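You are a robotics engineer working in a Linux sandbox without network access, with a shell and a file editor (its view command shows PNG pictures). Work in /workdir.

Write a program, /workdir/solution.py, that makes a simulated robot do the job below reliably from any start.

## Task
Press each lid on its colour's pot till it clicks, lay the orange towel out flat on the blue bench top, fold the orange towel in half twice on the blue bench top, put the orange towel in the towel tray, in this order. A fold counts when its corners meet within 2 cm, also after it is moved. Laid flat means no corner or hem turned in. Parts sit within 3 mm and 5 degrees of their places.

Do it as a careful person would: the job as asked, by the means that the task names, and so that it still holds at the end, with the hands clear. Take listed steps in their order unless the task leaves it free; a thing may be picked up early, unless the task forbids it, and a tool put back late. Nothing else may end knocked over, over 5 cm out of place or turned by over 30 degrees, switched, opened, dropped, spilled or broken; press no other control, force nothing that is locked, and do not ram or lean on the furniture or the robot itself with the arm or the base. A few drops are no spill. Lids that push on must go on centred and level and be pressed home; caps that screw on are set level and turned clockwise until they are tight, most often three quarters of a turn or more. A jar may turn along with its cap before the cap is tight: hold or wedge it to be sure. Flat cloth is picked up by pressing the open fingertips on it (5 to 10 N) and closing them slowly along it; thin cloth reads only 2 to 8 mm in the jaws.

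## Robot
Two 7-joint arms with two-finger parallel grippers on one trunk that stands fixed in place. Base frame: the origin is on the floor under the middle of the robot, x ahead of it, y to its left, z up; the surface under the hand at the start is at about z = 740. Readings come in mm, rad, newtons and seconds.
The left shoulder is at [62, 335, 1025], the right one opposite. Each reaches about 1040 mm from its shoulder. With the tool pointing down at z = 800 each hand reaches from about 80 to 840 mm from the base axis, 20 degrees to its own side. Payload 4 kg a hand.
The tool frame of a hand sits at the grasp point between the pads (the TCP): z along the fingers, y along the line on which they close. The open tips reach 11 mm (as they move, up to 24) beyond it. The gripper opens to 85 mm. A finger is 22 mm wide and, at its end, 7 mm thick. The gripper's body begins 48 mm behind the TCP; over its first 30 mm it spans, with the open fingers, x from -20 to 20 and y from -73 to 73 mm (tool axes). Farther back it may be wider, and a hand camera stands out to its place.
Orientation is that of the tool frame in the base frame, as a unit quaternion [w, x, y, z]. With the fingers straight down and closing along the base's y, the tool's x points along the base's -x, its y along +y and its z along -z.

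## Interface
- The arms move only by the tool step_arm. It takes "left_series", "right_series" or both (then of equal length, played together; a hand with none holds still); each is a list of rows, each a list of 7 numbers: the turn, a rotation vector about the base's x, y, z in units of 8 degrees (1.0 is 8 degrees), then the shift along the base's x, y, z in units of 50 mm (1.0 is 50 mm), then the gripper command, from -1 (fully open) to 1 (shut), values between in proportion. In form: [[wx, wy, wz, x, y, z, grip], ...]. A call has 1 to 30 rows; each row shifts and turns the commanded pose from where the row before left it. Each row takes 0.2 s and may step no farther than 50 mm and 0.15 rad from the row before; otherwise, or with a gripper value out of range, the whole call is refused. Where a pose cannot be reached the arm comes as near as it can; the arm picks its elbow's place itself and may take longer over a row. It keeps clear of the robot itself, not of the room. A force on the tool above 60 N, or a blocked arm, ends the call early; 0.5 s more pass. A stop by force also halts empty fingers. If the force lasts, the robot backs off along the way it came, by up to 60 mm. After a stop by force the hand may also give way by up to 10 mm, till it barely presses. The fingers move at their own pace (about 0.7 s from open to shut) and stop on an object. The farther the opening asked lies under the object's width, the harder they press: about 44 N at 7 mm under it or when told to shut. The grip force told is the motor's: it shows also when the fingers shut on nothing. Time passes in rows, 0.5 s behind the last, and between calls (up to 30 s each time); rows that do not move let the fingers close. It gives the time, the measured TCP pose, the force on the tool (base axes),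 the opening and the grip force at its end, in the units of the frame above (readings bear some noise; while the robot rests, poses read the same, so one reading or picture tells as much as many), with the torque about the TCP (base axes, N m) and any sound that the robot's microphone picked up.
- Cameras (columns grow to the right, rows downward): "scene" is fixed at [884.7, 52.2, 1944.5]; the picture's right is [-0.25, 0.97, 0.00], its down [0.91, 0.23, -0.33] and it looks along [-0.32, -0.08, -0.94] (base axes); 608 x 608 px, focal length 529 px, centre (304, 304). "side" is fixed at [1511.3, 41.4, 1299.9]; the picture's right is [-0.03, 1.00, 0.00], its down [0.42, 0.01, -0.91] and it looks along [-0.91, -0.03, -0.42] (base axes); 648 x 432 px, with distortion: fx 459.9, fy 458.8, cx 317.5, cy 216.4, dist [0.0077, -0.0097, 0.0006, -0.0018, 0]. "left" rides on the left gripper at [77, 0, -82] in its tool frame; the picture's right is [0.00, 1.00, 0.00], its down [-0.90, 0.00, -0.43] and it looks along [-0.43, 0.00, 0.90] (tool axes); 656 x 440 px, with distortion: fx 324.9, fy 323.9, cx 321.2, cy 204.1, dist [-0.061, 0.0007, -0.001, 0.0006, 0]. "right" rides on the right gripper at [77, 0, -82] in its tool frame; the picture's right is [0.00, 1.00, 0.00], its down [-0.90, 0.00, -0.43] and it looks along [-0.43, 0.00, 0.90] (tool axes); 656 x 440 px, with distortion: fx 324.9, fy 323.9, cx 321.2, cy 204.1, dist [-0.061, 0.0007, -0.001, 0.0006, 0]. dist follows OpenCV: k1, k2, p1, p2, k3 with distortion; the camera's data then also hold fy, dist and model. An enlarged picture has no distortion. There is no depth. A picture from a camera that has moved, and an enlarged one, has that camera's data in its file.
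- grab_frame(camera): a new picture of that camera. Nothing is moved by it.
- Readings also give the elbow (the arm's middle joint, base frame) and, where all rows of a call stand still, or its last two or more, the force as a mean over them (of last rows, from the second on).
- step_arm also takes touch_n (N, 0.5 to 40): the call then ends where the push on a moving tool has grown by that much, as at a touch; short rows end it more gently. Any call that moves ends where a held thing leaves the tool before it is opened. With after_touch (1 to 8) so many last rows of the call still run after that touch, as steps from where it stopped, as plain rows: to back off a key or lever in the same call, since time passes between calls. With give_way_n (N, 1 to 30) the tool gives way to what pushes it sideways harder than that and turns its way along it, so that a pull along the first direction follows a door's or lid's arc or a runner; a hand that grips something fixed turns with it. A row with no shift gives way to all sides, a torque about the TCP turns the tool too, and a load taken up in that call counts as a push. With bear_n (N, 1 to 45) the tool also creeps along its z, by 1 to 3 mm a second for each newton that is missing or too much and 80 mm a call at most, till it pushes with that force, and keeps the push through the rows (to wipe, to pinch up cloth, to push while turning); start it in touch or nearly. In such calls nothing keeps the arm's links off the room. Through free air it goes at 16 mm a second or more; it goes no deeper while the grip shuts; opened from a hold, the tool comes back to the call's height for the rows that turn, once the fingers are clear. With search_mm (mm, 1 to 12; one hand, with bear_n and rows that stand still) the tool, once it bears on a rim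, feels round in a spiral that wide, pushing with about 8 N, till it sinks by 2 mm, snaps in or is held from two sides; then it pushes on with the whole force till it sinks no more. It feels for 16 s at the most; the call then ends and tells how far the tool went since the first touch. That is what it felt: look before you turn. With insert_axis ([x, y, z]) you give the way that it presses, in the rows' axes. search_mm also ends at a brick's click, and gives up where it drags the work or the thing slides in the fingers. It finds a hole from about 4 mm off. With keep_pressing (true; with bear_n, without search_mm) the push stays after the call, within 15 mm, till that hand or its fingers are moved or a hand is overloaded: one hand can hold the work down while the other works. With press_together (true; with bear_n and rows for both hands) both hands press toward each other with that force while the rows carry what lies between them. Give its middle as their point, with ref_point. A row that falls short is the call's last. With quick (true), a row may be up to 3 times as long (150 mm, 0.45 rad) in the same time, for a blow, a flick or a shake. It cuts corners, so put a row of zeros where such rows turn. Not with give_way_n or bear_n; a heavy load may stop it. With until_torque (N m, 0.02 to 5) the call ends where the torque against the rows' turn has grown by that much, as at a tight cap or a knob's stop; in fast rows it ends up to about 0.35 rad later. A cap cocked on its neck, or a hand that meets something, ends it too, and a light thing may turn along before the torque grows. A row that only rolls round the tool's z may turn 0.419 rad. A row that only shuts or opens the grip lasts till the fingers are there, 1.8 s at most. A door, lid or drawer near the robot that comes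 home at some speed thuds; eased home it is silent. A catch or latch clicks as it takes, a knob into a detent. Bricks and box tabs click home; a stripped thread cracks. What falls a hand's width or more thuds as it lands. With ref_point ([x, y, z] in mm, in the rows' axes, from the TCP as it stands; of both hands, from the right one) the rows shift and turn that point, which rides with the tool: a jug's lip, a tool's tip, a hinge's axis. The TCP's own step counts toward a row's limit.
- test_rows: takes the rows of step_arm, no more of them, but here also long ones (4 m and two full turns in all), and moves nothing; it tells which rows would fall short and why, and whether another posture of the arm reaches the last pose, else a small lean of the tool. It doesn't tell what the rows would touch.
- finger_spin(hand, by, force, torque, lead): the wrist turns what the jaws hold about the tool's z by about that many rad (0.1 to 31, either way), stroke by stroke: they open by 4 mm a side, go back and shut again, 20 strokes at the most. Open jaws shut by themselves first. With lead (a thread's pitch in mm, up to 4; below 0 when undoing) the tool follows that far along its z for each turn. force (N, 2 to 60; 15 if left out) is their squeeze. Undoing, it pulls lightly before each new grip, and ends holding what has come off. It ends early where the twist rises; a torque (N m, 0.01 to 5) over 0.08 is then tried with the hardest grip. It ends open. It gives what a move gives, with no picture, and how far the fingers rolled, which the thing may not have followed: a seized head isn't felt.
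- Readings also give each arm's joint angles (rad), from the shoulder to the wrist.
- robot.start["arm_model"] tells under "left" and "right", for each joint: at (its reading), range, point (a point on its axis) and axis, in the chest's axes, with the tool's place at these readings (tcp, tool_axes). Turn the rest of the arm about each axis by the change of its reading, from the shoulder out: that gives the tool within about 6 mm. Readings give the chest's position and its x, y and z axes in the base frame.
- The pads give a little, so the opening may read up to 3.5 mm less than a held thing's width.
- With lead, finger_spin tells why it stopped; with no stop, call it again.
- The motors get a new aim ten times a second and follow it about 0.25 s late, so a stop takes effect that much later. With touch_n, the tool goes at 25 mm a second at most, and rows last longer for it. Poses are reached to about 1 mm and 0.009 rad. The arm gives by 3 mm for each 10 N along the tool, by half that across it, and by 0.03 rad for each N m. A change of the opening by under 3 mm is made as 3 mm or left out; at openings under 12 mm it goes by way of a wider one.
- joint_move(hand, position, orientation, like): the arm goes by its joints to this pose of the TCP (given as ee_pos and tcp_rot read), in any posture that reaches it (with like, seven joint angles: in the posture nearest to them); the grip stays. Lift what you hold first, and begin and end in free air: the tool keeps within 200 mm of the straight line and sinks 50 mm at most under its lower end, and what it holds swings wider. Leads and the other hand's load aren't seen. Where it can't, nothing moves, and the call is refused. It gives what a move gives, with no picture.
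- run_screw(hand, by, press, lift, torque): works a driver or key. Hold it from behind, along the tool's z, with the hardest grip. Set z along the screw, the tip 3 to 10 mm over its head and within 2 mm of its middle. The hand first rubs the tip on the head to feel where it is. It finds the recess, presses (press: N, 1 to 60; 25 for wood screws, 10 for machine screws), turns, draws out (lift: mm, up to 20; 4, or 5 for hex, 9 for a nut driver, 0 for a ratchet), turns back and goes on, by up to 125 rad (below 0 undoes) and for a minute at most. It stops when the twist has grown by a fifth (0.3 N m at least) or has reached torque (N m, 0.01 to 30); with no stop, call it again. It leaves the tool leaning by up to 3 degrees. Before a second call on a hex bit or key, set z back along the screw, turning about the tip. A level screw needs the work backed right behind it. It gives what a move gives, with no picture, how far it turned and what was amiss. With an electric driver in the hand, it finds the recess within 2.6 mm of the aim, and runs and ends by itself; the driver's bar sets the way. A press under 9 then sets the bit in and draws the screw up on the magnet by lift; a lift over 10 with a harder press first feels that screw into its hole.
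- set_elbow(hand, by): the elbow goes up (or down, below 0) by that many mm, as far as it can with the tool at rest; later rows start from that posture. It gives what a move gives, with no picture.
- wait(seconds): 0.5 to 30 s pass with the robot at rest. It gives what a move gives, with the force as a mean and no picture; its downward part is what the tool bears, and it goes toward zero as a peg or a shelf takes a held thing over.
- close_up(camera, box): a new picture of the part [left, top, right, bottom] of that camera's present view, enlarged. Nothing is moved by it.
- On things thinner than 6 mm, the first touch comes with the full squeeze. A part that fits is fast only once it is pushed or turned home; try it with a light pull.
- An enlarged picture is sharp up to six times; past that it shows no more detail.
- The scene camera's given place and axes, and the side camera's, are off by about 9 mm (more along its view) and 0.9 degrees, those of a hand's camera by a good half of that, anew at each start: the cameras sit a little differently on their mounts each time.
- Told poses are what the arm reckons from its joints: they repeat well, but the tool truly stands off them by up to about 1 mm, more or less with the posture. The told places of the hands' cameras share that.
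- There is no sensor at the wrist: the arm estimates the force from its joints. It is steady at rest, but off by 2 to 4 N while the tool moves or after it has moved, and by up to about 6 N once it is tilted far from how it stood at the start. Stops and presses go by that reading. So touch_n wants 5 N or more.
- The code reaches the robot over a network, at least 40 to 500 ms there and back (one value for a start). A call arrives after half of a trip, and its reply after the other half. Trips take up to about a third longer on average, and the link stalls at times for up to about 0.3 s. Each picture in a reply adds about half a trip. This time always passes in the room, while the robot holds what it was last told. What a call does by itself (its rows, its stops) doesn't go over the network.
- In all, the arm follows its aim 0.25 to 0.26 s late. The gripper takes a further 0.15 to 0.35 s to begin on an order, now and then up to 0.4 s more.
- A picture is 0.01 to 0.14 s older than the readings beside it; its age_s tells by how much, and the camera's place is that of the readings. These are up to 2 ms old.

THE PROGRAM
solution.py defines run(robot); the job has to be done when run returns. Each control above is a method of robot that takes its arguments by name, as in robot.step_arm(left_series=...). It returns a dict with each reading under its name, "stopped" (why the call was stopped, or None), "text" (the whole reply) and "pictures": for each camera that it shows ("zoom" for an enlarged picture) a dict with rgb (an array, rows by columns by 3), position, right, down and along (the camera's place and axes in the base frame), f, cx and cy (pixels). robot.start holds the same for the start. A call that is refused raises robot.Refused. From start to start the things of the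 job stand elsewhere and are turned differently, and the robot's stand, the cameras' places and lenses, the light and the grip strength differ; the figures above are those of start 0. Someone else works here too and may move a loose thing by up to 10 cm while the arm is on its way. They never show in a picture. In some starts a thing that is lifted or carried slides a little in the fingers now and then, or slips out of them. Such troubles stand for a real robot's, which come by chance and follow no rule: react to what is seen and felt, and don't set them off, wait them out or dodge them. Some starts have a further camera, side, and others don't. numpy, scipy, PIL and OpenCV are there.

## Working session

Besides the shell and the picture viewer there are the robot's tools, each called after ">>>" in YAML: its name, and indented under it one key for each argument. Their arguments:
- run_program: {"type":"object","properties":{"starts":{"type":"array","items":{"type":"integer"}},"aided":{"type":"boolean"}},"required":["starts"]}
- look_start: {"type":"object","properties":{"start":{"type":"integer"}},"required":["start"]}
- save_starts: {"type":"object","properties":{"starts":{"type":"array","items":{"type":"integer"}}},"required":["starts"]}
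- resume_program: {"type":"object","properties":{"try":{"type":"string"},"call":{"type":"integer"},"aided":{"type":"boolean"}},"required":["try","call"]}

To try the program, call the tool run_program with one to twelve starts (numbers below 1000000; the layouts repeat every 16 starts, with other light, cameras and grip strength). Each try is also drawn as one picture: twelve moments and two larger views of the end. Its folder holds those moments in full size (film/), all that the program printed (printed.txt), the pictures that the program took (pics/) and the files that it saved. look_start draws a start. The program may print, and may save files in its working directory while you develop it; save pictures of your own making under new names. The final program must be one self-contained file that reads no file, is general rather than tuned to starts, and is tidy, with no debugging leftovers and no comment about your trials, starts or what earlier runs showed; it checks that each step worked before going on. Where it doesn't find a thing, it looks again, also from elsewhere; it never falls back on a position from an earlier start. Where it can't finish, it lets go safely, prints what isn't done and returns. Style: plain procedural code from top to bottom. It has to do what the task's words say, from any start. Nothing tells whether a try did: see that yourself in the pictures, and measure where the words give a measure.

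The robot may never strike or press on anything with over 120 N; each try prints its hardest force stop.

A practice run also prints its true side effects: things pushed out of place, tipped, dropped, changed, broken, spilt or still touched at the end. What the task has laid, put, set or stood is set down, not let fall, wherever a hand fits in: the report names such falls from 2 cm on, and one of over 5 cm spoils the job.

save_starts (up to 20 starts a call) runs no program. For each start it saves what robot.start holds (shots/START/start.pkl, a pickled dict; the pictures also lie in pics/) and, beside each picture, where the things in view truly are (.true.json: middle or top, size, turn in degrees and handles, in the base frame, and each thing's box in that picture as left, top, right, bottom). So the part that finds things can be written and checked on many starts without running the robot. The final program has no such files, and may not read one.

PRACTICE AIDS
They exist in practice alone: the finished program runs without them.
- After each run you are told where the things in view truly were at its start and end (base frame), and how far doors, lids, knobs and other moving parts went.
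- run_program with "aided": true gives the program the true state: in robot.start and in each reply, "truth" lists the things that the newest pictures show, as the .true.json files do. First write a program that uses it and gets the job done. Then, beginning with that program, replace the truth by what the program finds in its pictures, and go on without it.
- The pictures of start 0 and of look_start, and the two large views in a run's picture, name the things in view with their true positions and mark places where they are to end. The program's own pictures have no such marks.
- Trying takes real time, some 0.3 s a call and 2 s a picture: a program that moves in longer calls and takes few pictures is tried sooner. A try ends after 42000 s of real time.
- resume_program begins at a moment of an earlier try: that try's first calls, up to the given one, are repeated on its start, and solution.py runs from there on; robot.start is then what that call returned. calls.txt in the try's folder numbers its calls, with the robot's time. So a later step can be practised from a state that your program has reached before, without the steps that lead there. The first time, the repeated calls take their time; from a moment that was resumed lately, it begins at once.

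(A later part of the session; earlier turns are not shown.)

View /workdir/v/all.png

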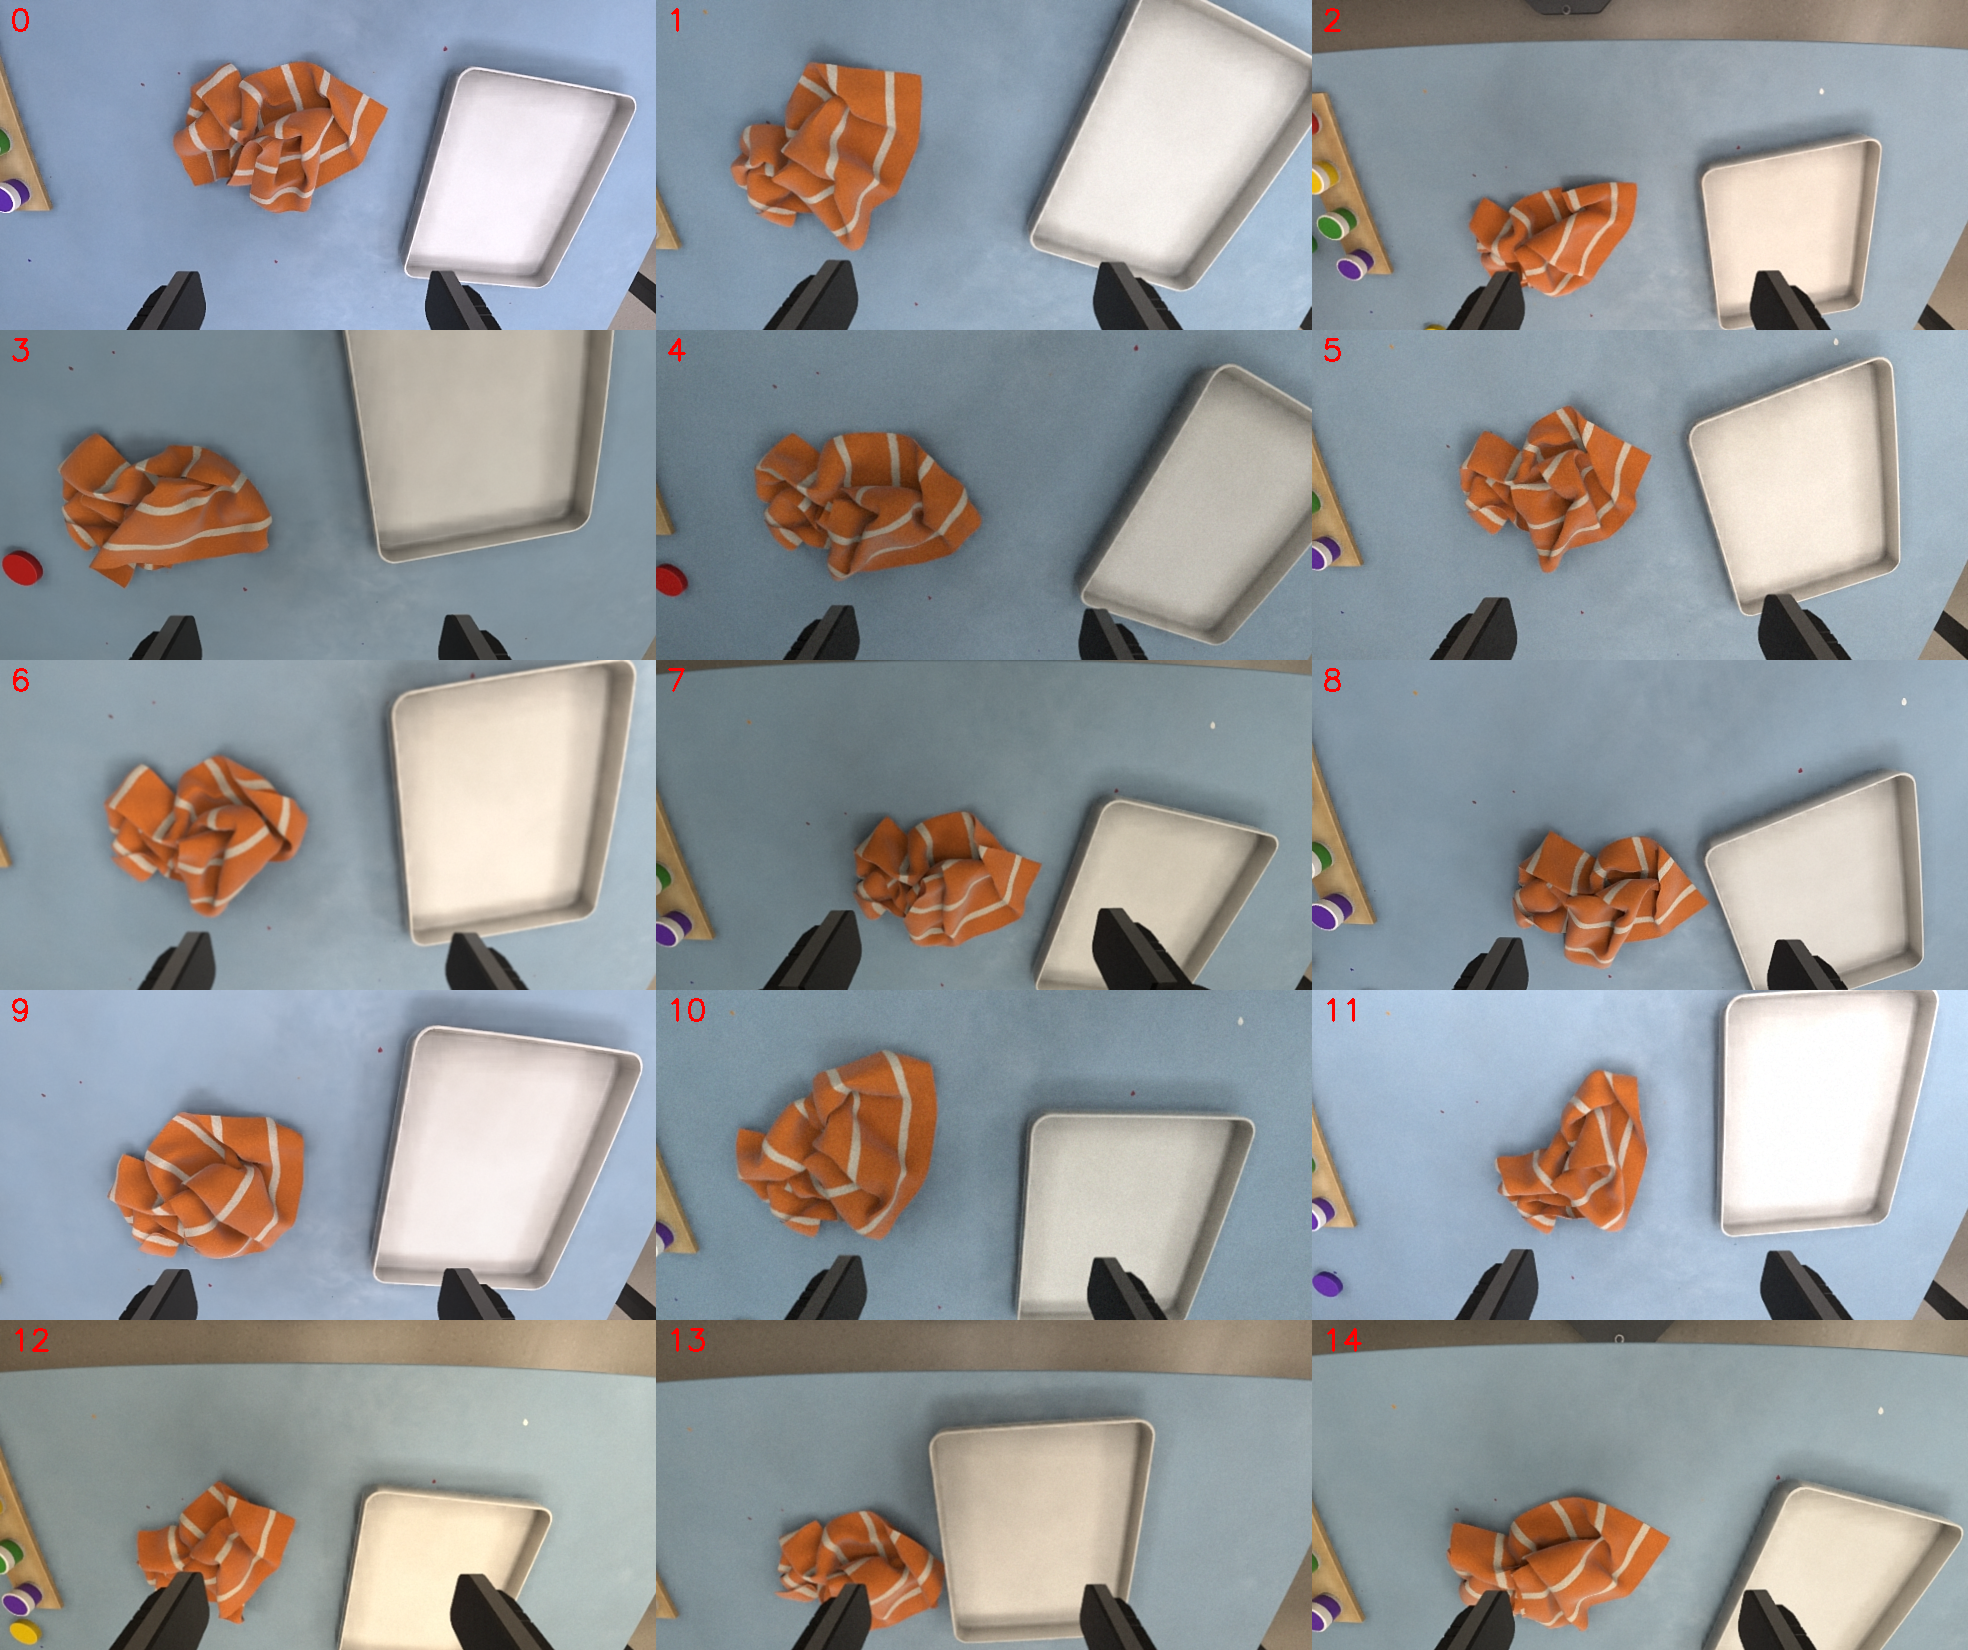

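```bash
cd /workdir; python3 - <<'E'
import json,glob
for i in range(16):
    th={}
    for f in glob.glob(f'shots/{i}/pics/*.true.json'):
        for t in json.load(open(f))['things']: th[t['name']]=t
    print('---',i, [k for k in th if k not in ('orange towel','blue bench top','tray','towel tray') and 'lid' not in k])
    print('  lids',[(k[0],t['centre'][:2]) for k,t in th.items() if 'lid' in k], {tuple(t['size']) for k,t in th.items() if 'lid' in k})
    t=th['orange towel']; print('  towel',t['centre'],t['own_corners'],t['top_z'],t['lies_open'])
    print('  bench',th['blue bench top']['top'],th['blue bench top']['size'],th['blue bench top']['yaw'],'  tray',th['tray'])
E
```

```text
--- 0 []
  lids [('r', [600.0, -494.0]), ('y', [489.0, -548.0]), ('g', [332.0, -488.0]), ('p', [433.0, -651.0])] {(49.0, 49.0, 12.0)}
  towel [563.0, -28.0, 757.0] [[536.0, -58.0, 741.0], [634.0, -135.0, 743.0], [642.0, -44.0, 741.0], [527.0, 131.0, 741.0]] 807.0 0.31
  bench [680.0, -100.0, 740.0] [1380.0, 700.0] -90.0   tray {'name': 'tray', 'top': [636.0, 304.0, 744.0], 'size': [234.0, 294.0], 'yaw': -97.0}
--- 1 []
  lids [('r', [498.0, -451.0]), ('y', [761.0, -437.0]), ('g', [372.0, -310.0]), ('p', [460.0, -354.0])] {(49.0, 49.0, 12.0)}
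  towel [543.0, 25.0, 758.0] [[528.0, -24.0, 741.0], [603.0, -65.0, 762.0], [643.0, 60.0, 741.0], [446.0, 154.0, 741.0]] 797.0 0.26
  bench [680.0, 50.0, 740.0] [1380.0, 700.0] -90.0   tray {'name': 'tray', 'top': [537.0, 434.0, 744.0], 'size': [234.0, 294.0], 'yaw': -109.0}
--- 2 []
  lids [('r', [431.0, -436.0]), ('y', [819.0, -179.0]), ('g', [610.0, -366.0]), ('p', [599.0, -488.0])] {(49.0, 49.0, 12.0)}
  towel [607.0, 52.0, 758.0] [[592.0, 24.0, 741.0], [704.0, -25.0, 754.0], [681.0, 62.0, 744.0], [508.0, 205.0, 741.0]] 798.0 0.3
  bench [680.0, 50.0, 740.0] [1380.0, 700.0] -90.0   tray {'name': 'tray', 'top': [600.0, 435.0, 744.0], 'size': [234.0, 294.0], 'yaw': -78.0}
--- 3 []
  lids [('r', [631.0, -178.0]), ('y', [507.0, -486.0]), ('g', [360.0, -393.0]), ('p', [351.0, -485.0])] {(49.0, 49.0, 12.0)}
  towel [548.0, 20.0, 758.0] [[542.0, 2.0, 741.0], [555.0, -84.0, 748.0], [647.0, -23.0, 767.0], [589.0, 148.0, 741.0]] 792.0 0.25
  bench [580.0, 50.0, 740.0] [1380.0, 700.0] -90.0   tray {'name': 'tray', 'top': [439.0, 381.0, 744.0], 'size': [234.0, 294.0], 'yaw': -79.0}
--- 4 []
  lids [('r', [694.0, -304.0]), ('y', [335.0, -465.0]), ('g', [338.0, -373.0]), ('p', [452.0, -411.0])] {(49.0, 49.0, 12.0)}
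  towel [583.0, -15.0, 757.0] [[570.0, -38.0, 741.0], [593.0, -122.0, 756.0], [676.0, -27.0, 741.0], [590.0, 126.0, 741.0]] 799.0 0.28
  bench [630.0, 0.0, 740.0] [1380.0, 700.0] -90.0   tray {'name': 'tray', 'top': [594.0, 427.0, 744.0], 'size': [234.0, 294.0], 'yaw': -110.0}
--- 5 []
  lids [('r', [565.0, -431.0]), ('y', [342.0, -514.0]), ('g', [631.0, -531.0]), ('p', [438.0, -500.0])] {(49.0, 49.0, 12.0)}
  towel [502.0, -14.0, 757.0] [[492.0, -43.0, 741.0], [533.0, -120.0, 751.0], [621.0, -6.0, 741.0], [462.0, 133.0, 741.0]] 790.0 0.28
  bench [630.0, -50.0, 740.0] [1380.0, 700.0] -90.0   tray {'name': 'tray', 'top': [523.0, 333.0, 744.0], 'size': [234.0, 294.0], 'yaw': -70.0}
--- 6 []
  lids [('r', [733.0, -423.0]), ('y', [546.0, -400.0]), ('g', [559.0, -503.0]), ('p', [451.0, -428.0])] {(49.0, 49.0, 12.0)}
  towel [578.0, -1.0, 758.0] [[554.0, -37.0, 741.0], [601.0, -111.0, 757.0], [671.0, 5.0, 741.0], [549.0, 113.0, 741.0]] 801.0 0.24
  bench [630.0, 0.0, 740.0] [1380.0, 700.0] -90.0   tray {'name': 'tray', 'top': [552.0, 352.0, 744.0], 'size': [234.0, 294.0], 'yaw': -79.0}
--- 7 []
  lids [('r', [575.0, -395.0]), ('y', [826.0, -334.0]), ('g', [630.0, -537.0]), ('p', [419.0, -382.0])] {(49.0, 49.0, 12.0)}
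  towel [576.0, 68.0, 756.0] [[563.0, 50.0, 741.0], [583.0, -34.0, 753.0], [650.0, 58.0, 741.0], [552.0, 213.0, 741.0]] 800.0 0.28
  bench [680.0, 0.0, 740.0] [1380.0, 700.0] -90.0   tray {'name': 'tray', 'top': [626.0, 357.0, 744.0], 'size': [234.0, 294.0], 'yaw': -102.0}
--- 8 []
  lids [('r', [741.0, -435.0]), ('y', [644.0, -541.0]), ('g', [291.0, -541.0]), ('p', [446.0, -523.0])] {(49.0, 49.0, 12.0)}
  towel [520.0, -45.0, 757.0] [[506.0, -64.0, 741.0], [517.0, -148.0, 755.0], [611.0, -63.0, 741.0], [531.0, 110.0, 741.0]] 800.0 0.26
  bench [580.0, -100.0, 740.0] [1380.0, 700.0] -90.0   tray {'name': 'tray', 'top': [529.0, 254.0, 744.0], 'size': [234.0, 294.0], 'yaw': -66.0}
--- 9 []
  lids [('r', [569.0, -550.0]), ('y', [754.0, -382.0]), ('g', [707.0, -514.0]), ('p', [472.0, -515.0])] {(49.0, 49.0, 12.0)}
  towel [623.0, -16.0, 758.0] [[634.0, -37.0, 741.0], [691.0, -107.0, 758.0], [699.0, -28.0, 741.0], [551.0, 97.0, 741.0]] 799.0 0.29
  bench [680.0, -100.0, 740.0] [1380.0, 700.0] -90.0   tray {'name': 'tray', 'top': [592.0, 329.0, 744.0], 'size': [234.0, 294.0], 'yaw': -95.0}
--- 10 []
  lids [('r', [668.0, -519.0]), ('y', [880.0, -292.0]), ('g', [554.0, -595.0]), ('p', [539.0, -485.0])] {(49.0, 49.0, 12.0)}
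  towel [585.0, -89.0, 757.0] [[602.0, -108.0, 741.0], [659.0, -170.0, 758.0], [666.0, -44.0, 741.0], [489.0, 5.0, 741.0]] 795.0 0.28
  bench [730.0, -50.0, 740.0] [1380.0, 700.0] -90.0   tray {'name': 'tray', 'top': [673.0, 253.0, 744.0], 'size': [234.0, 294.0], 'yaw': -90.0}
--- 11 []
  lids [('r', [490.0, -620.0]), ('y', [467.0, -480.0]), ('g', [603.0, -478.0]), ('p', [742.0, -420.0])] {(49.0, 49.0, 12.0)}
  towel [526.0, 40.0, 758.0] [[538.0, 14.0, 741.0], [595.0, -42.0, 751.0], [594.0, 102.0, 741.0], [411.0, 119.0, 741.0]] 800.0 0.24
  bench [630.0, -50.0, 740.0] [1380.0, 700.0] -90.0   tray {'name': 'tray', 'top': [454.0, 350.0, 744.0], 'size': [234.0, 294.0], 'yaw': -85.0}
--- 12 []
  lids [('r', [489.0, -456.0]), ('y', [777.0, -408.0]), ('g', [696.0, -499.0]), ('p', [593.0, -612.0])] {(49.0, 49.0, 12.0)}
  towel [624.0, -56.0, 758.0] [[622.0, -82.0, 741.0], [691.0, -140.0, 758.0], [723.0, -34.0, 741.0], [560.0, 68.0, 741.0]] 800.0 0.24
  bench [730.0, -50.0, 740.0] [1380.0, 700.0] -90.0   tray {'name': 'tray', 'top': [666.0, 261.0, 744.0], 'size': [234.0, 294.0], 'yaw': -95.0}
--- 13 []
  lids [('r', [518.0, -576.0]), ('y', [845.0, -486.0]), ('g', [459.0, -674.0]), ('p', [602.0, -605.0])] {(49.0, 49.0, 12.0)}
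  towel [627.0, -103.0, 758.0] [[620.0, -126.0, 741.0], [646.0, -210.0, 767.0], [718.0, -147.0, 741.0], [619.0, 33.0, 741.0]] 799.0 0.27
  bench [730.0, -150.0, 740.0] [1380.0, 700.0] -90.0   tray {'name': 'tray', 'top': [572.0, 151.0, 744.0], 'size': [234.0, 294.0], 'yaw': -86.0}
--- 14 []
  lids [('r', [565.0, -521.0]), ('y', [398.0, -493.0]), ('g', [356.0, -614.0]), ('p', [646.0, -571.0])] {(49.0, 49.0, 12.0)}
  towel [525.0, -91.0, 759.0] [[505.0, -131.0, 741.0], [623.0, -162.0, 741.0], [588.0, -89.0, 741.0], [483.0, 75.0, 741.0]] 797.0 0.29
  bench [630.0, -100.0, 740.0] [1380.0, 700.0] -90.0   tray {'name': 'tray', 'top': [574.0, 279.0, 744.0], 'size': [234.0, 294.0], 'yaw': -103.0}
--- 15 []
  lids [('r', [550.0, -444.0]), ('y', [780.0, -360.0]), ('g', [622.0, -565.0]), ('p', [449.0, -507.0])] {(49.0, 49.0, 12.0)}
  towel [552.0, -63.0, 760.0] [[544.0, -91.0, 741.0], [605.0, -151.0, 746.0], [630.0, -51.0, 741.0], [457.0, 72.0, 741.0]] 802.0 0.28
  bench [680.0, -50.0, 740.0] [1380.0, 700.0] -90.0   tray {'name': 'tray', 'top': [598.0, 358.0, 744.0], 'size': [234.0, 294.0], 'yaw': -63.0}
```

>>> save_starts:
  starts: [16,17,18,19,20,21,22,23,24,25,26,27,28,29,30,31,32,48,64,33]

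```text
shots/16: start.pkl, pics/000_scene.true.json, pics/000_right.true.json, pics/000_left.true.json, pics/000_side.true.json
shots/17: start.pkl, pics/000_scene.true.json, pics/000_right.true.json, pics/000_left.true.json, pics/000_side.true.json
shots/18: start.pkl, pics/000_scene.true.json, pics/000_right.true.json, pics/000_left.true.json, pics/000_side.true.json
shots/19: start.pkl, pics/000_scene.true.json, pics/000_right.true.json, pics/000_left.true.json, pics/000_side.true.json
shots/20: start.pkl, pics/000_scene.true.json, pics/000_right.true.json, pics/000_left.true.json, pics/000_side.true.json
shots/21: start.pkl, pics/000_scene.true.json, pics/000_right.true.json, pics/000_left.true.json, pics/000_side.true.json
shots/22: start.pkl, pics/000_scene.true.json, pics/000_right.true.json, pics/000_left.true.json, pics/000_side.true.json
shots/23: start.pkl, pics/000_scene.true.json, pics/000_right.true.json, pics/000_left.true.json, pics/000_side.true.json
shots/24: start.pkl, pics/000_scene.true.json, pics/000_right.true.json, pics/000_left.true.json, pics/000_side.true.json
shots/25: start.pkl, pics/000_scene.true.json, pics/000_right.true.json, pics/000_left.true.json, pics/000_side.true.json
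shots/26: start.pkl, pics/000_scene.true.json, pics/000_right.true.json, pics/000_left.true.json, pics/000_side.true.json
shots/27: start.pkl, pics/000_scene.true.json, pics/000_right.true.json, pics/000_left.true.json, pics/000_side.true.json
shots/28: start.pkl, pics/000_scene.true.json, pics/000_right.true.json, pics/000_left.true.json, pics/000_side.true.json
shots/29: start.pkl, pics/000_scene.true.json, pics/000_right.true.json, pics/000_left.true.json, pics/000_side.true.json
shots/30: start.pkl, pics/000_scene.true.json, pics/000_right.true.json, pics/000_left.true.json, pics/000_side.true.json
shots/31: start.pkl, pics/000_scene.true.json, pics/000_right.true.json, pics/000_left.true.json, pics/000_side.true.json
shots/32: start.pkl, pics/000_scene.true.json, pics/000_right.true.json, pics/000_left.true.json, pics/000_side.true.json
shots/48: start.pkl, pics/000_scene.true.json, pics/000_right.true.json, pics/000_left.true.json, pics/000_side.true.json
shots/64: start.pkl, pics/000_scene.true.json, pics/000_right.true.json, pics/000_left.true.json, pics/000_side.true.json
shots/33: start.pkl, pics/000_scene.true.json, pics/000_right.true.json, pics/000_left.true.json, pics/000_side.true.json
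```

```bash
cd /workdir; python3 - <<'E'
import json,glob
for i in [0,16,32,48,64,1,17,33,2,18,3,19]:
    th={}
    for f in glob.glob(f'shots/{i}/pics/*.true.json'):
        for t in json.load(open(f))['things']: th[t['name']]=t
    print('---',i)
    print('  lids',[(k[0],t['centre'][:2]) for k,t in th.items() if 'lid' in k], {tuple(t['size']) for k,t in th.items() if 'lid' in k})
    t=th['orange towel']; print('  towel',t['centre'],t['own_corners'],t['top_z'],t['lies_open'])
    print('  bench',th['blue bench top']['top'],'  tray',th['tray'])
E
python3 - <<'E'
import pickle, numpy as np, cv2
ims=[]
for i in [0,16,32,48,64,1,17,33,18]:
    s=pickle.load(open(f'/workdir/shots/{i}/start.pkl','rb'))
    im=s['pictures']['right']['rgb']
    print(i,s['left_ee_pos'],s['right_ee_pos'],s['pictures']['scene']['position'],s['pictures']['right']['f'],s['pictures']['right']['dist'],s['pictures']['right']['cx'], s['chest position'])
    im=im[:,:,::-1].copy(); cv2.putText(im,str(i),(10,30),0,1,(0,0,255),2)
    ims.append(im)
cv2.imwrite('/workdir/v/all.png',np.vstack([np.hstack(ims[r*3:r*3+3]) for r in range(3)]))
E
```

```text
--- 0
  lids [('r', [600.0, -494.0]), ('y', [489.0, -548.0]), ('g', [332.0, -488.0]), ('p', [433.0, -651.0])] {(49.0, 49.0, 12.0)}
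  towel [563.0, -28.0, 757.0] [[536.0, -58.0, 741.0], [634.0, -135.0, 743.0], [642.0, -44.0, 741.0], [527.0, 131.0, 741.0]] 807.0 0.31
  bench [680.0, -100.0, 740.0]   tray {'name': 'tray', 'top': [636.0, 304.0, 744.0], 'size': [234.0, 294.0], 'yaw': -97.0}
--- 16
  lids [('r', [600.0, -494.0]), ('y', [489.0, -548.0]), ('g', [332.0, -488.0]), ('p', [434.0, -651.0])] {(49.0, 49.0, 12.0)}
  towel [563.0, -28.0, 757.0] [[536.0, -58.0, 741.0], [634.0, -135.0, 743.0], [642.0, -43.0, 741.0], [527.0, 131.0, 741.0]] 807.0 0.31
  bench [680.0, -100.0, 740.0]   tray {'name': 'tray', 'top': [636.0, 304.0, 744.0], 'size': [234.0, 294.0], 'yaw': -97.0}
--- 32
  lids [('r', [600.0, -494.0]), ('y', [489.0, -548.0]), ('g', [332.0, -488.0]), ('p', [434.0, -651.0])] {(49.0, 49.0, 12.0)}
  towel [563.0, -28.0, 757.0] [[536.0, -58.0, 741.0], [634.0, -135.0, 743.0], [642.0, -43.0, 741.0], [527.0, 131.0, 741.0]] 807.0 0.31
  bench [680.0, -100.0, 740.0]   tray {'name': 'tray', 'top': [636.0, 304.0, 744.0], 'size': [234.0, 294.0], 'yaw': -97.0}
--- 48
  lids [('r', [600.0, -494.0]), ('y', [489.0, -548.0]), ('g', [332.0, -488.0]), ('p', [433.0, -651.0])] {(49.0, 49.0, 12.0)}
  towel [563.0, -28.0, 757.0] [[536.0, -58.0, 741.0], [634.0, -135.0, 743.0], [642.0, -44.0, 741.0], [527.0, 131.0, 741.0]] 807.0 0.31
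  bench [680.0, -100.0, 740.0]   tray {'name': 'tray', 'top': [636.0, 304.0, 744.0], 'size': [234.0, 294.0], 'yaw': -97.0}
--- 64
  lids [('r', [600.0, -494.0]), ('y', [489.0, -548.0]), ('g', [332.0, -488.0]), ('p', [433.0, -651.0])] {(49.0, 49.0, 12.0)}
  towel [563.0, -28.0, 757.0] [[536.0, -58.0, 741.0], [634.0, -135.0, 743.0], [642.0, -44.0, 741.0], [527.0, 131.0, 741.0]] 807.0 0.31
  bench [680.0, -100.0, 740.0]   tray {'name': 'tray', 'top': [636.0, 304.0, 744.0], 'size': [234.0, 294.0], 'yaw': -97.0}
--- 1
  lids [('r', [498.0, -451.0]), ('y', [761.0, -437.0]), ('g', [372.0, -310.0]), ('p', [460.0, -354.0])] {(49.0, 49.0, 12.0)}
  towel [543.0, 25.0, 758.0] [[528.0, -24.0, 741.0], [603.0, -65.0, 762.0], [643.0, 60.0, 741.0], [446.0, 154.0, 741.0]] 797.0 0.26
  bench [680.0, 50.0, 740.0]   tray {'name': 'tray', 'top': [537.0, 434.0, 744.0], 'size': [234.0, 294.0], 'yaw': -109.0}
--- 17
  lids [('r', [498.0, -451.0]), ('y', [761.0, -437.0]), ('g', [372.0, -310.0]), ('p', [460.0, -354.0])] {(49.0, 49.0, 12.0)}
  towel [543.0, 25.0, 758.0] [[528.0, -24.0, 741.0], [603.0, -65.0, 762.0], [643.0, 60.0, 741.0], [446.0, 154.0, 741.0]] 797.0 0.26
  bench [680.0, 50.0, 740.0]   tray {'name': 'tray', 'top': [537.0, 434.0, 744.0], 'size': [234.0, 294.0], 'yaw': -109.0}
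--- 33
  lids [('r', [498.0, -451.0]), ('y', [761.0, -437.0]), ('g', [372.0, -310.0]), ('p', [460.0, -354.0])] {(49.0, 49.0, 12.0)}
  towel [543.0, 25.0, 758.0] [[528.0, -24.0, 741.0], [603.0, -65.0, 762.0], [643.0, 60.0, 741.0], [446.0, 154.0, 741.0]] 797.0 0.26
  bench [680.0, 50.0, 740.0]   tray {'name': 'tray', 'top': [537.0, 434.0, 744.0], 'size': [234.0, 294.0], 'yaw': -109.0}
--- 2
  lids [('r', [431.0, -436.0]), ('y', [819.0, -179.0]), ('g', [610.0, -366.0]), ('p', [599.0, -488.0])] {(49.0, 49.0, 12.0)}
  towel [607.0, 52.0, 758.0] [[592.0, 24.0, 741.0], [704.0, -25.0, 754.0], [681.0, 62.0, 744.0], [508.0, 205.0, 741.0]] 798.0 0.3
  bench [680.0, 50.0, 740.0]   tray {'name': 'tray', 'top': [600.0, 435.0, 744.0], 'size': [234.0, 294.0], 'yaw': -78.0}
--- 18
  lids [('r', [431.0, -436.0]), ('y', [819.0, -180.0]), ('g', [610.0, -366.0]), ('p', [599.0, -488.0])] {(49.0, 49.0, 12.0)}
  towel [607.0, 52.0, 758.0] [[592.0, 24.0, 741.0], [704.0, -25.0, 754.0], [681.0, 61.0, 744.0], [508.0, 205.0, 741.0]] 798.0 0.3
  bench [680.0, 50.0, 740.0]   tray {'name': 'tray', 'top': [601.0, 435.0, 744.0], 'size': [234.0, 294.0], 'yaw': -78.0}
--- 3
  lids [('r', [631.0, -178.0]), ('y', [507.0, -486.0]), ('g', [360.0, -393.0]), ('p', [351.0, -485.0])] {(49.0, 49.0, 12.0)}
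  towel [548.0, 20.0, 758.0] [[542.0, 2.0, 741.0], [555.0, -84.0, 748.0], [647.0, -23.0, 767.0], [589.0, 148.0, 741.0]] 792.0 0.25
  bench [580.0, 50.0, 740.0]   tray {'name': 'tray', 'top': [439.0, 381.0, 744.0], 'size': [234.0, 294.0], 'yaw': -79.0}
--- 19
  lids [('r', [631.0, -178.0]), ('y', [507.0, -486.0]), ('g', [360.0, -393.0]), ('p', [351.0, -485.0])] {(49.0, 49.0, 12.0)}
  towel [548.0, 20.0, 758.0] [[542.0, 2.0, 741.0], [555.0, -84.0, 748.0], [647.0, -23.0, 767.0], [589.0, 148.0, 741.0]] 792.0 0.25
  bench [580.0, 50.0, 740.0]   tray {'name': 'tray', 'top': [439.0, 381.0, 744.0], 'size': [234.0, 294.0], 'yaw': -79.0}
0 [541.7, 43.3, 1081.8] [496.9, -422.6, 1087.9] [ 884.7   52.2 1944.5] 324.9 [-0.061   0.0007 -0.001   0.0006  0.    ] 321.2 [-0.1, 0.0, 1025.0]
16 [453.3, 76.6, 1062.9] [489.6, -391.7, 1064.8] [ 482.6 -595.2 2303.6] 324.9 [-0.061   0.0007 -0.001   0.0006  0.    ] 321.2 [-0.3, -0.1, 1024.8]
32 [537.0, 83.4, 1002.6] [487.0, -394.7, 1011.8] [ 777.7  -43.9 1991.7] 324.9 [-0.061   0.0007 -0.001   0.0006  0.    ] 321.2 [0.0, 0.1, 1025.0]
48 [374.9, 26.0, 1000.9] [576.3, -385.6, 997.0] [ 306.9 -293.8 2009. ] 324.9 [-0.061   0.0007 -0.001   0.0006  0.    ] 321.2 [0.0, 0.1, 1024.9]
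64 [454.2, 73.3, 1102.0] [415.5, -399.4, 1096.7] [ 566.   178.3 2000.4] 324.9 [-0.061   0.0007 -0.001   0.0006  0.    ] 321.2 [-0.1, -0.1, 1024.8]
1 [497.8, 217.5, 1030.5] [502.3, -207.6, 1040.2] [ 767.4  296.7 1948.5] 324.9 [-0.061   0.0007 -0.001   0.0006  0.    ] 321.2 [0.1, -0.0, 1024.7]
17 [485.3, 244.7, 994.0] [411.2, -205.8, 1094.6] [ 866.8  -56.3 1937.7] 324.9 [-0.061   0.0007 -0.001   0.0006  0.    ] 321.2 [0.2, -0.0, 1024.8]
33 [440.4, 132.4, 1066.3] [480.6, -253.4, 1013.4] [ 680.4  134.3 1992. ] 324.9 [-0.061   0.0007 -0.001   0.0006  0.    ] 321.2 [-0.1, -0.0, 1024.8]
18 [434.0, 153.4, 1072.1] [485.9, -245.5, 1045.9] [ 699.4  -16.2 1990.8] 324.9 [-0.061   0.0007 -0.001   0.0006  0.    ] 321.2 [0.3, -0.1, 1024.8]
```

View /workdir/v/all.png

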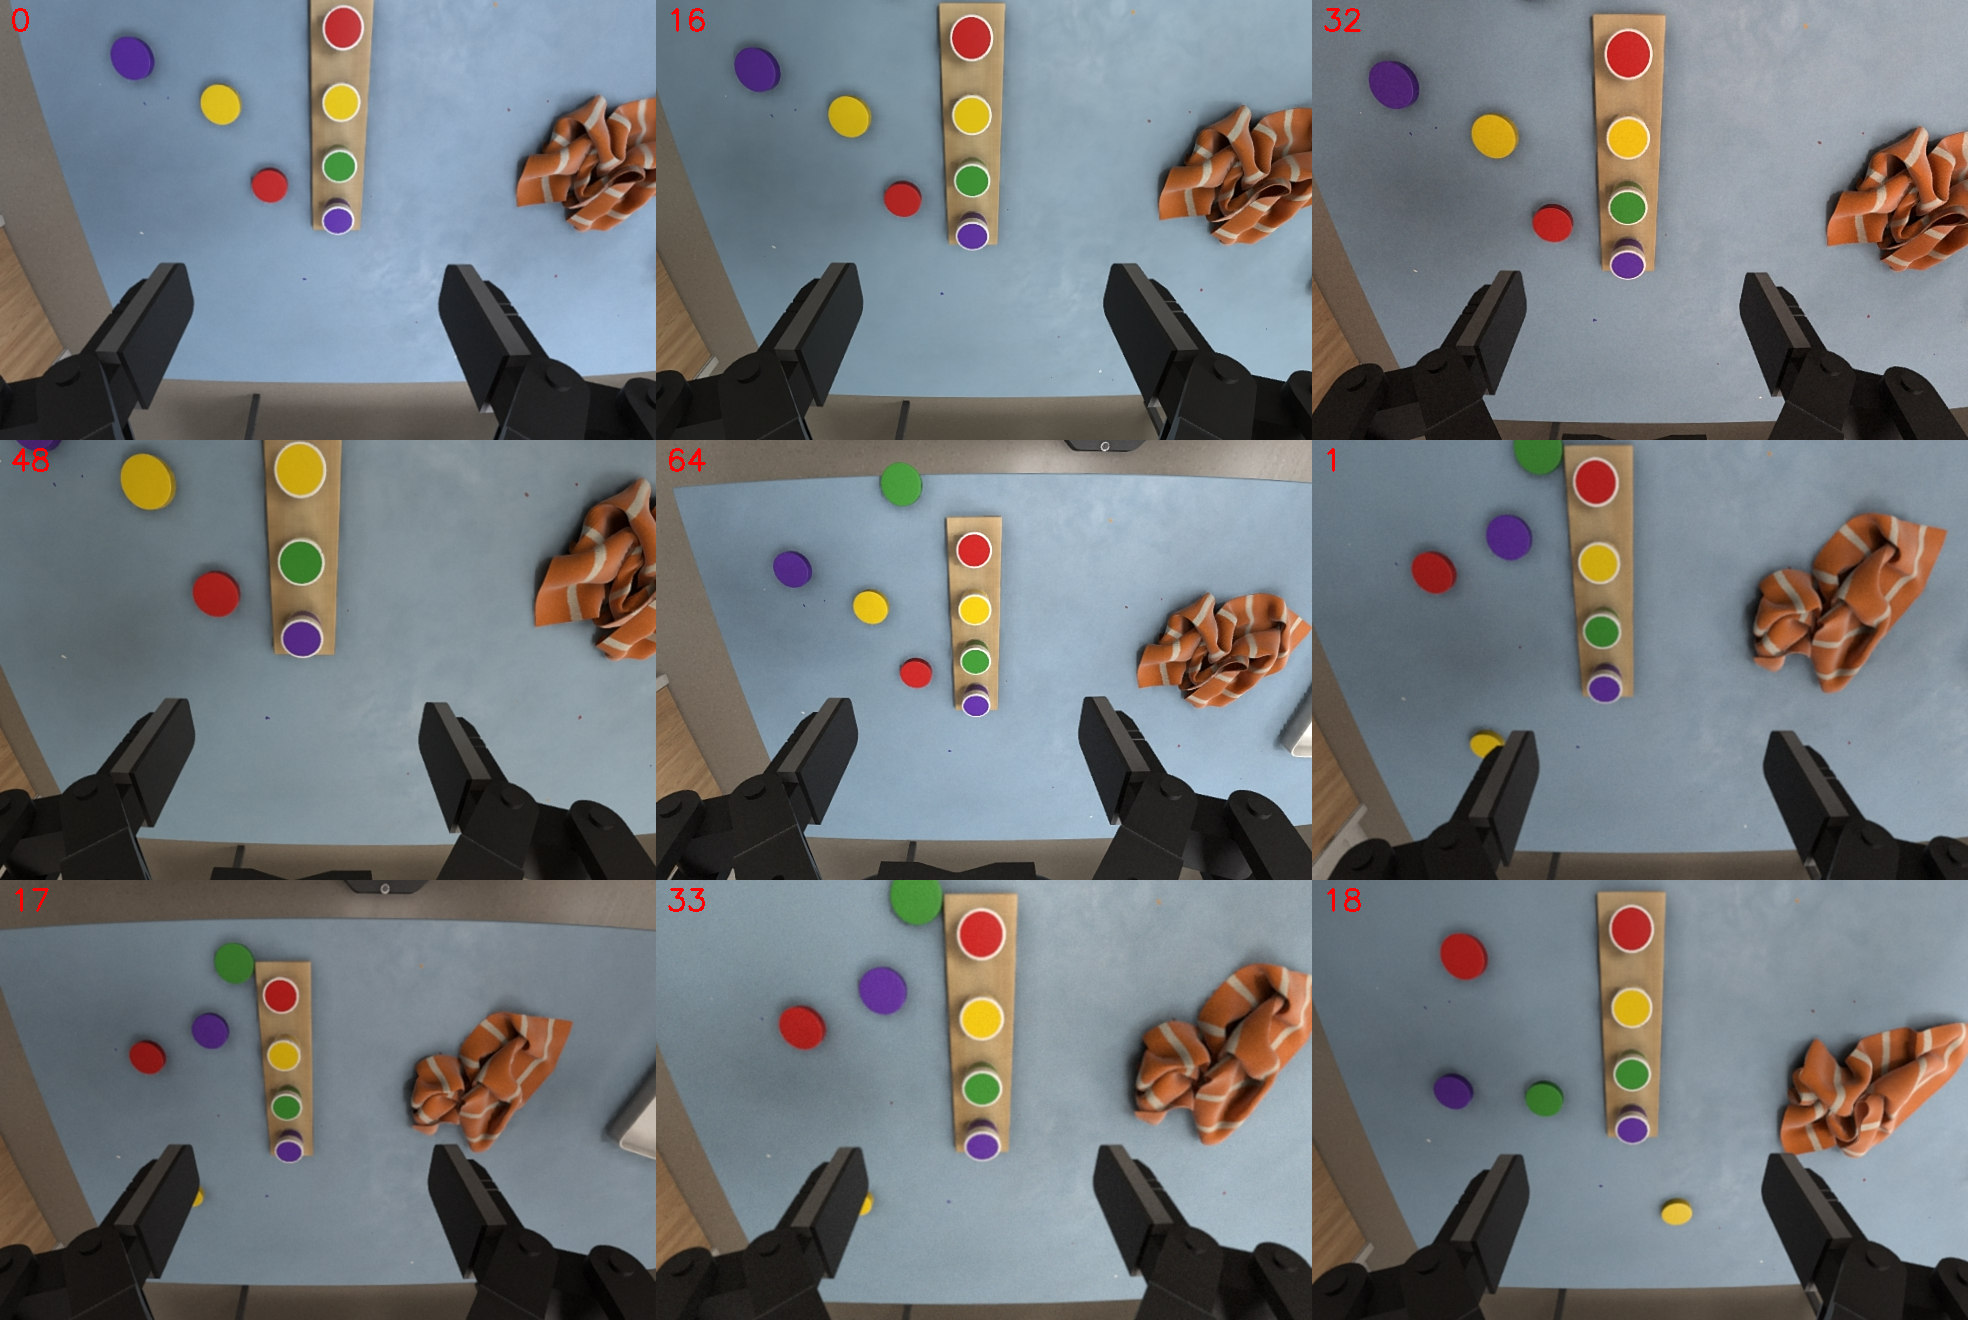

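```bash
cd /workdir; mkdir -p dev; cat > solution.py <<'E'
import numpy as np, time, os
from scipy.spatial.transform import Rotation as Rot

def run(robot):
    print(os.getcwd(), os.listdir('.'), os.path.exists('/workdir/dev'))
    print([a for a in dir(robot) if not a.startswith('_')])
    print(robot.start.get('truth'))
    t=time.time()
    r=robot.step_arm(right_series=[[0,0,0,0,0,-0.8,-1]]*5)
    print(time.time()-t, {k:v for k,v in r.items() if k not in('pictures',)}, list(r['pictures']))
    t=time.time()
    r=robot.grab_frame(camera='right')
    print(time.time()-t, {k:v for k,v in r.items() if k not in('pictures',)}, list(r['pictures']))
    t=time.time()
    r=robot.close_up(camera='right',box=[220,100,460,300])
    print(time.time()-t, {k:v for k,v in r.items() if k not in('pictures',)}, {c:{a:(b.shape if a=='rgb' else b) for a,b in p.items()} for c,p in r['pictures'].items()})
    r=robot.close_up(camera='scene',box=[230,280,400,420])
    print({c:{a:(b.shape if a=='rgb' else b) for a,b in p.items()} for c,p in r['pictures'].items()})
    r=robot.close_up(camera='side',box=[40,190,200,300])
    t=time.time()
    r=robot.test_rows(right_series=[[0,0,0,7.6,2.6,-2.8,-1]])
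    print(time.time()-t,r)
    t=time.time()
    r=robot.wait(seconds=5)
    print(time.time()-t,r)
E
```

```text
(no output)
```

>>> run_program:
  starts: [0]
  aided: true

```text
start 0: the program ran to its end; ended at 9 s after 7 calls; force stops 0; side effects: none; picture: runs/003_start0/film.png
truly, at the start (base frame, mm): red pot lid middle [600.0, -494.0, 746.0], turned -144.0 degrees; yellow pot lid middle [489.0, -548.0, 746.0], turned -126.0 degrees; green pot lid middle [332.0, -488.0, 746.0], turned 11.0 degrees; purple pot lid middle [433.0, -651.0, 746.0], turned 5.0 degrees; orange towel middle [563.0, -28.0, 757.0], its own corners [[536.0, -58.0, 741.0], [634.0, -135.0, 743.0], [642.0, -44.0, 741.0], [527.0, 131.0, 741.0]], 31% lying open; blue bench top top [680.0, -100.0, 740.0], turned -90.0 degrees; tray top [636.0, 304.0, 744.0], turned -97.0 degrees; towel tray middle [636.0, 304.0, 757.0], turned -97.0 degrees
truly, at the end (base frame, mm): red pot lid middle [600.0, -494.0, 746.0], turned -144.0 degrees; yellow pot lid middle [489.0, -548.0, 746.0], turned -126.0 degrees; green pot lid middle [332.0, -488.0, 746.0], turned 11.0 degrees; purple pot lid middle [433.0, -651.0, 746.0], turned 5.0 degrees; orange towel middle [563.0, -28.0, 757.0], its own corners [[536.0, -58.0, 741.0], [634.0, -135.0, 743.0], [642.0, -44.0, 741.0], [527.0, 131.0, 741.0]], 31% lying open; blue bench top top [680.0, -100.0, 740.0], turned -90.0 degrees; tray top [636.0, 304.0, 744.0], turned -97.0 degrees; towel tray middle [636.0, 304.0, 757.0], turned -97.0 degrees
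2.6, 887.8]\nright_tcp_rot: [0.001, 0.0, 1.0, 0.0]\nright_ft_force: [0.1, 1.0, 2.7]\nright_mean force: [-0.01, 1.04, 2.63]\nright_torque: [-0.11, -0.02, -0.02]\nright_gripper_width: 85.0\nright_grasp_force: 0.1\nright_joint angles: [0.414, 0.656, 0.981, 1.773, -0.621, 1.056, -2.347]\nright_elbow: [301.9, -233.0, 1355.0]\nchest position: [-0.1, 0.0, 1025.0]\nchest axes: [[1.0, 0.0, 0.0], [0.0, 1.0, 0.0], [0.0, 0.0, 1.0]]', 'time': 8.8, 'left_ee_pos': [541.7, 43.3, 1081.8], 'left_tcp_rot': [0.0, 0.0, 1.0, 0.0], 'left_ft_force': [-0.9, 0.0, 0.3], 'left_mean force': [-0.83, -0.01, 0.28], 'left_torque': [-0.03, -0.11, 0.02], 'left_gripper_width': 85.0, 'left_grasp_force': 0.2, 'left_joint angles': [0.419, 0.648, -0.283, 0.85, 0.169, 1.662, 2.512], 'left_elbow': [292.9, 233.2, 1362.1], 'right_ee_pos': [497.2, -422.6, 887.8], 'right_tcp_rot': [0.001, 0.0, 1.0, 0.0], 'right_ft_force': [0.1, 1.0, 2.7], 'right_mean force': [-0.01, 1.04, 2.63], 'right_torque': [-0.11, -0.02, -0.02], 'right_gripper_width': 85.0, 'right_grasp_force': 0.1, 'right_joint angles': [0.414, 0.656, 0.981, 1.773, -0.621, 1.056, -2.347], 'right_elbow': [301.9, -233.0, 1355.0], 'chest position': [-0.1, 0.0, 1025.0], 'chest axes': [[1.0, 0.0, 0.0], [0.0, 1.0, 0.0], [0.0, 0.0, 1.0]], 'truth': [{'name': 'red pot lid', 'centre': [600.0, -494.0, 746.0], 'size': [49.0, 49.0, 12.0], 'yaw': -144.0, 'tilt': 0, 'foot_top_z': [740.0, 752.0]}, {'name': 'yellow pot lid', 'centre': [489.0, -548.0, 746.0], 'size': [49.0, 49.0, 12.0], 'yaw': -126.0, 'tilt': 0, 'foot_top_z': [740.0, 752.0]}, {'name': 'green pot lid', 'centre': [332.0, -488.0, 746.0], 'size': [49.0, 49.0, 12.0], 'yaw': 11.0, 'tilt': 0, 'foot_top_z': [740.0, 752.0]}, {'name': 'purple pot lid', 'centre': [433.0, -651.0, 746.0], 'size': [49.0, 49.0, 12.0], 'yaw':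 5.0, 'tilt': 0, 'foot_top_z': [740.0, 752.0]}, {'name': 'orange towel', 'centre': [563.0, -28.0, 757.0], 'corners': [[672.0, 23.0, 747.0], [527.0, 131.0, 741.0], [472.0, -66.0, 741.0], [634.0, -135.0, 743.0]], 'top_z': 807.0, 'own_corners': [[536.0, -58.0, 741.0], [634.0, -135.0, 743.0], [642.0, -44.0, 741.0], [527.0, 131.0, 741.0]], 'lies_open': 0.31}, {'name': 'blue bench top', 'top': [680.0, -100.0, 740.0], 'size': [1380.0, 700.0], 'yaw': -90.0}, {'name': 'tray', 'top': [636.0, 304.0, 744.0], 'size': [234.0, 294.0], 'yaw': -97.0}, {'name': 'towel tray', 'centre': [636.0, 304.0, 757.0], 'size': [240.0, 300.0, 35.0], 'yaw': -97.0, 'tilt': 0, 'foot_top_z': [740.0, 775.0]}], 'pictures': {}}
```

```bash
cd /workdir; ls -R . | grep -v shots | head -80
```

```text
.:
dev
pics
runs
solution.py
start0
v

./dev:

./pics:

./runs:
003_start0

./runs/003_start0:
calls.txt
film
film.png
pics
printed.txt
solution.py

./runs/003_start0/film:
00_0s.png
01_0s.png
02_0s.png
03_9s.png
04_9s.png
05_9s.png
06_9s.png
07_9s.png
08_9s.png
09_9s.png
10_9s.png
11_9s.png

./runs/003_start0/pics:
000_left.json
000_left.png
000_right.json
000_right.png
000_scene.json
000_scene.png
000_side.json
000_side.png
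002_right.json
002_right.png
003_zoom.json
003_zoom.png
004_zoom.json
004_zoom.png
005_zoom.json
005_zoom.png

0
1
10
11
12
13
14
15
16
17
18
19
2
20
21
22
23
24
25
26
27
28
29
3
30
```

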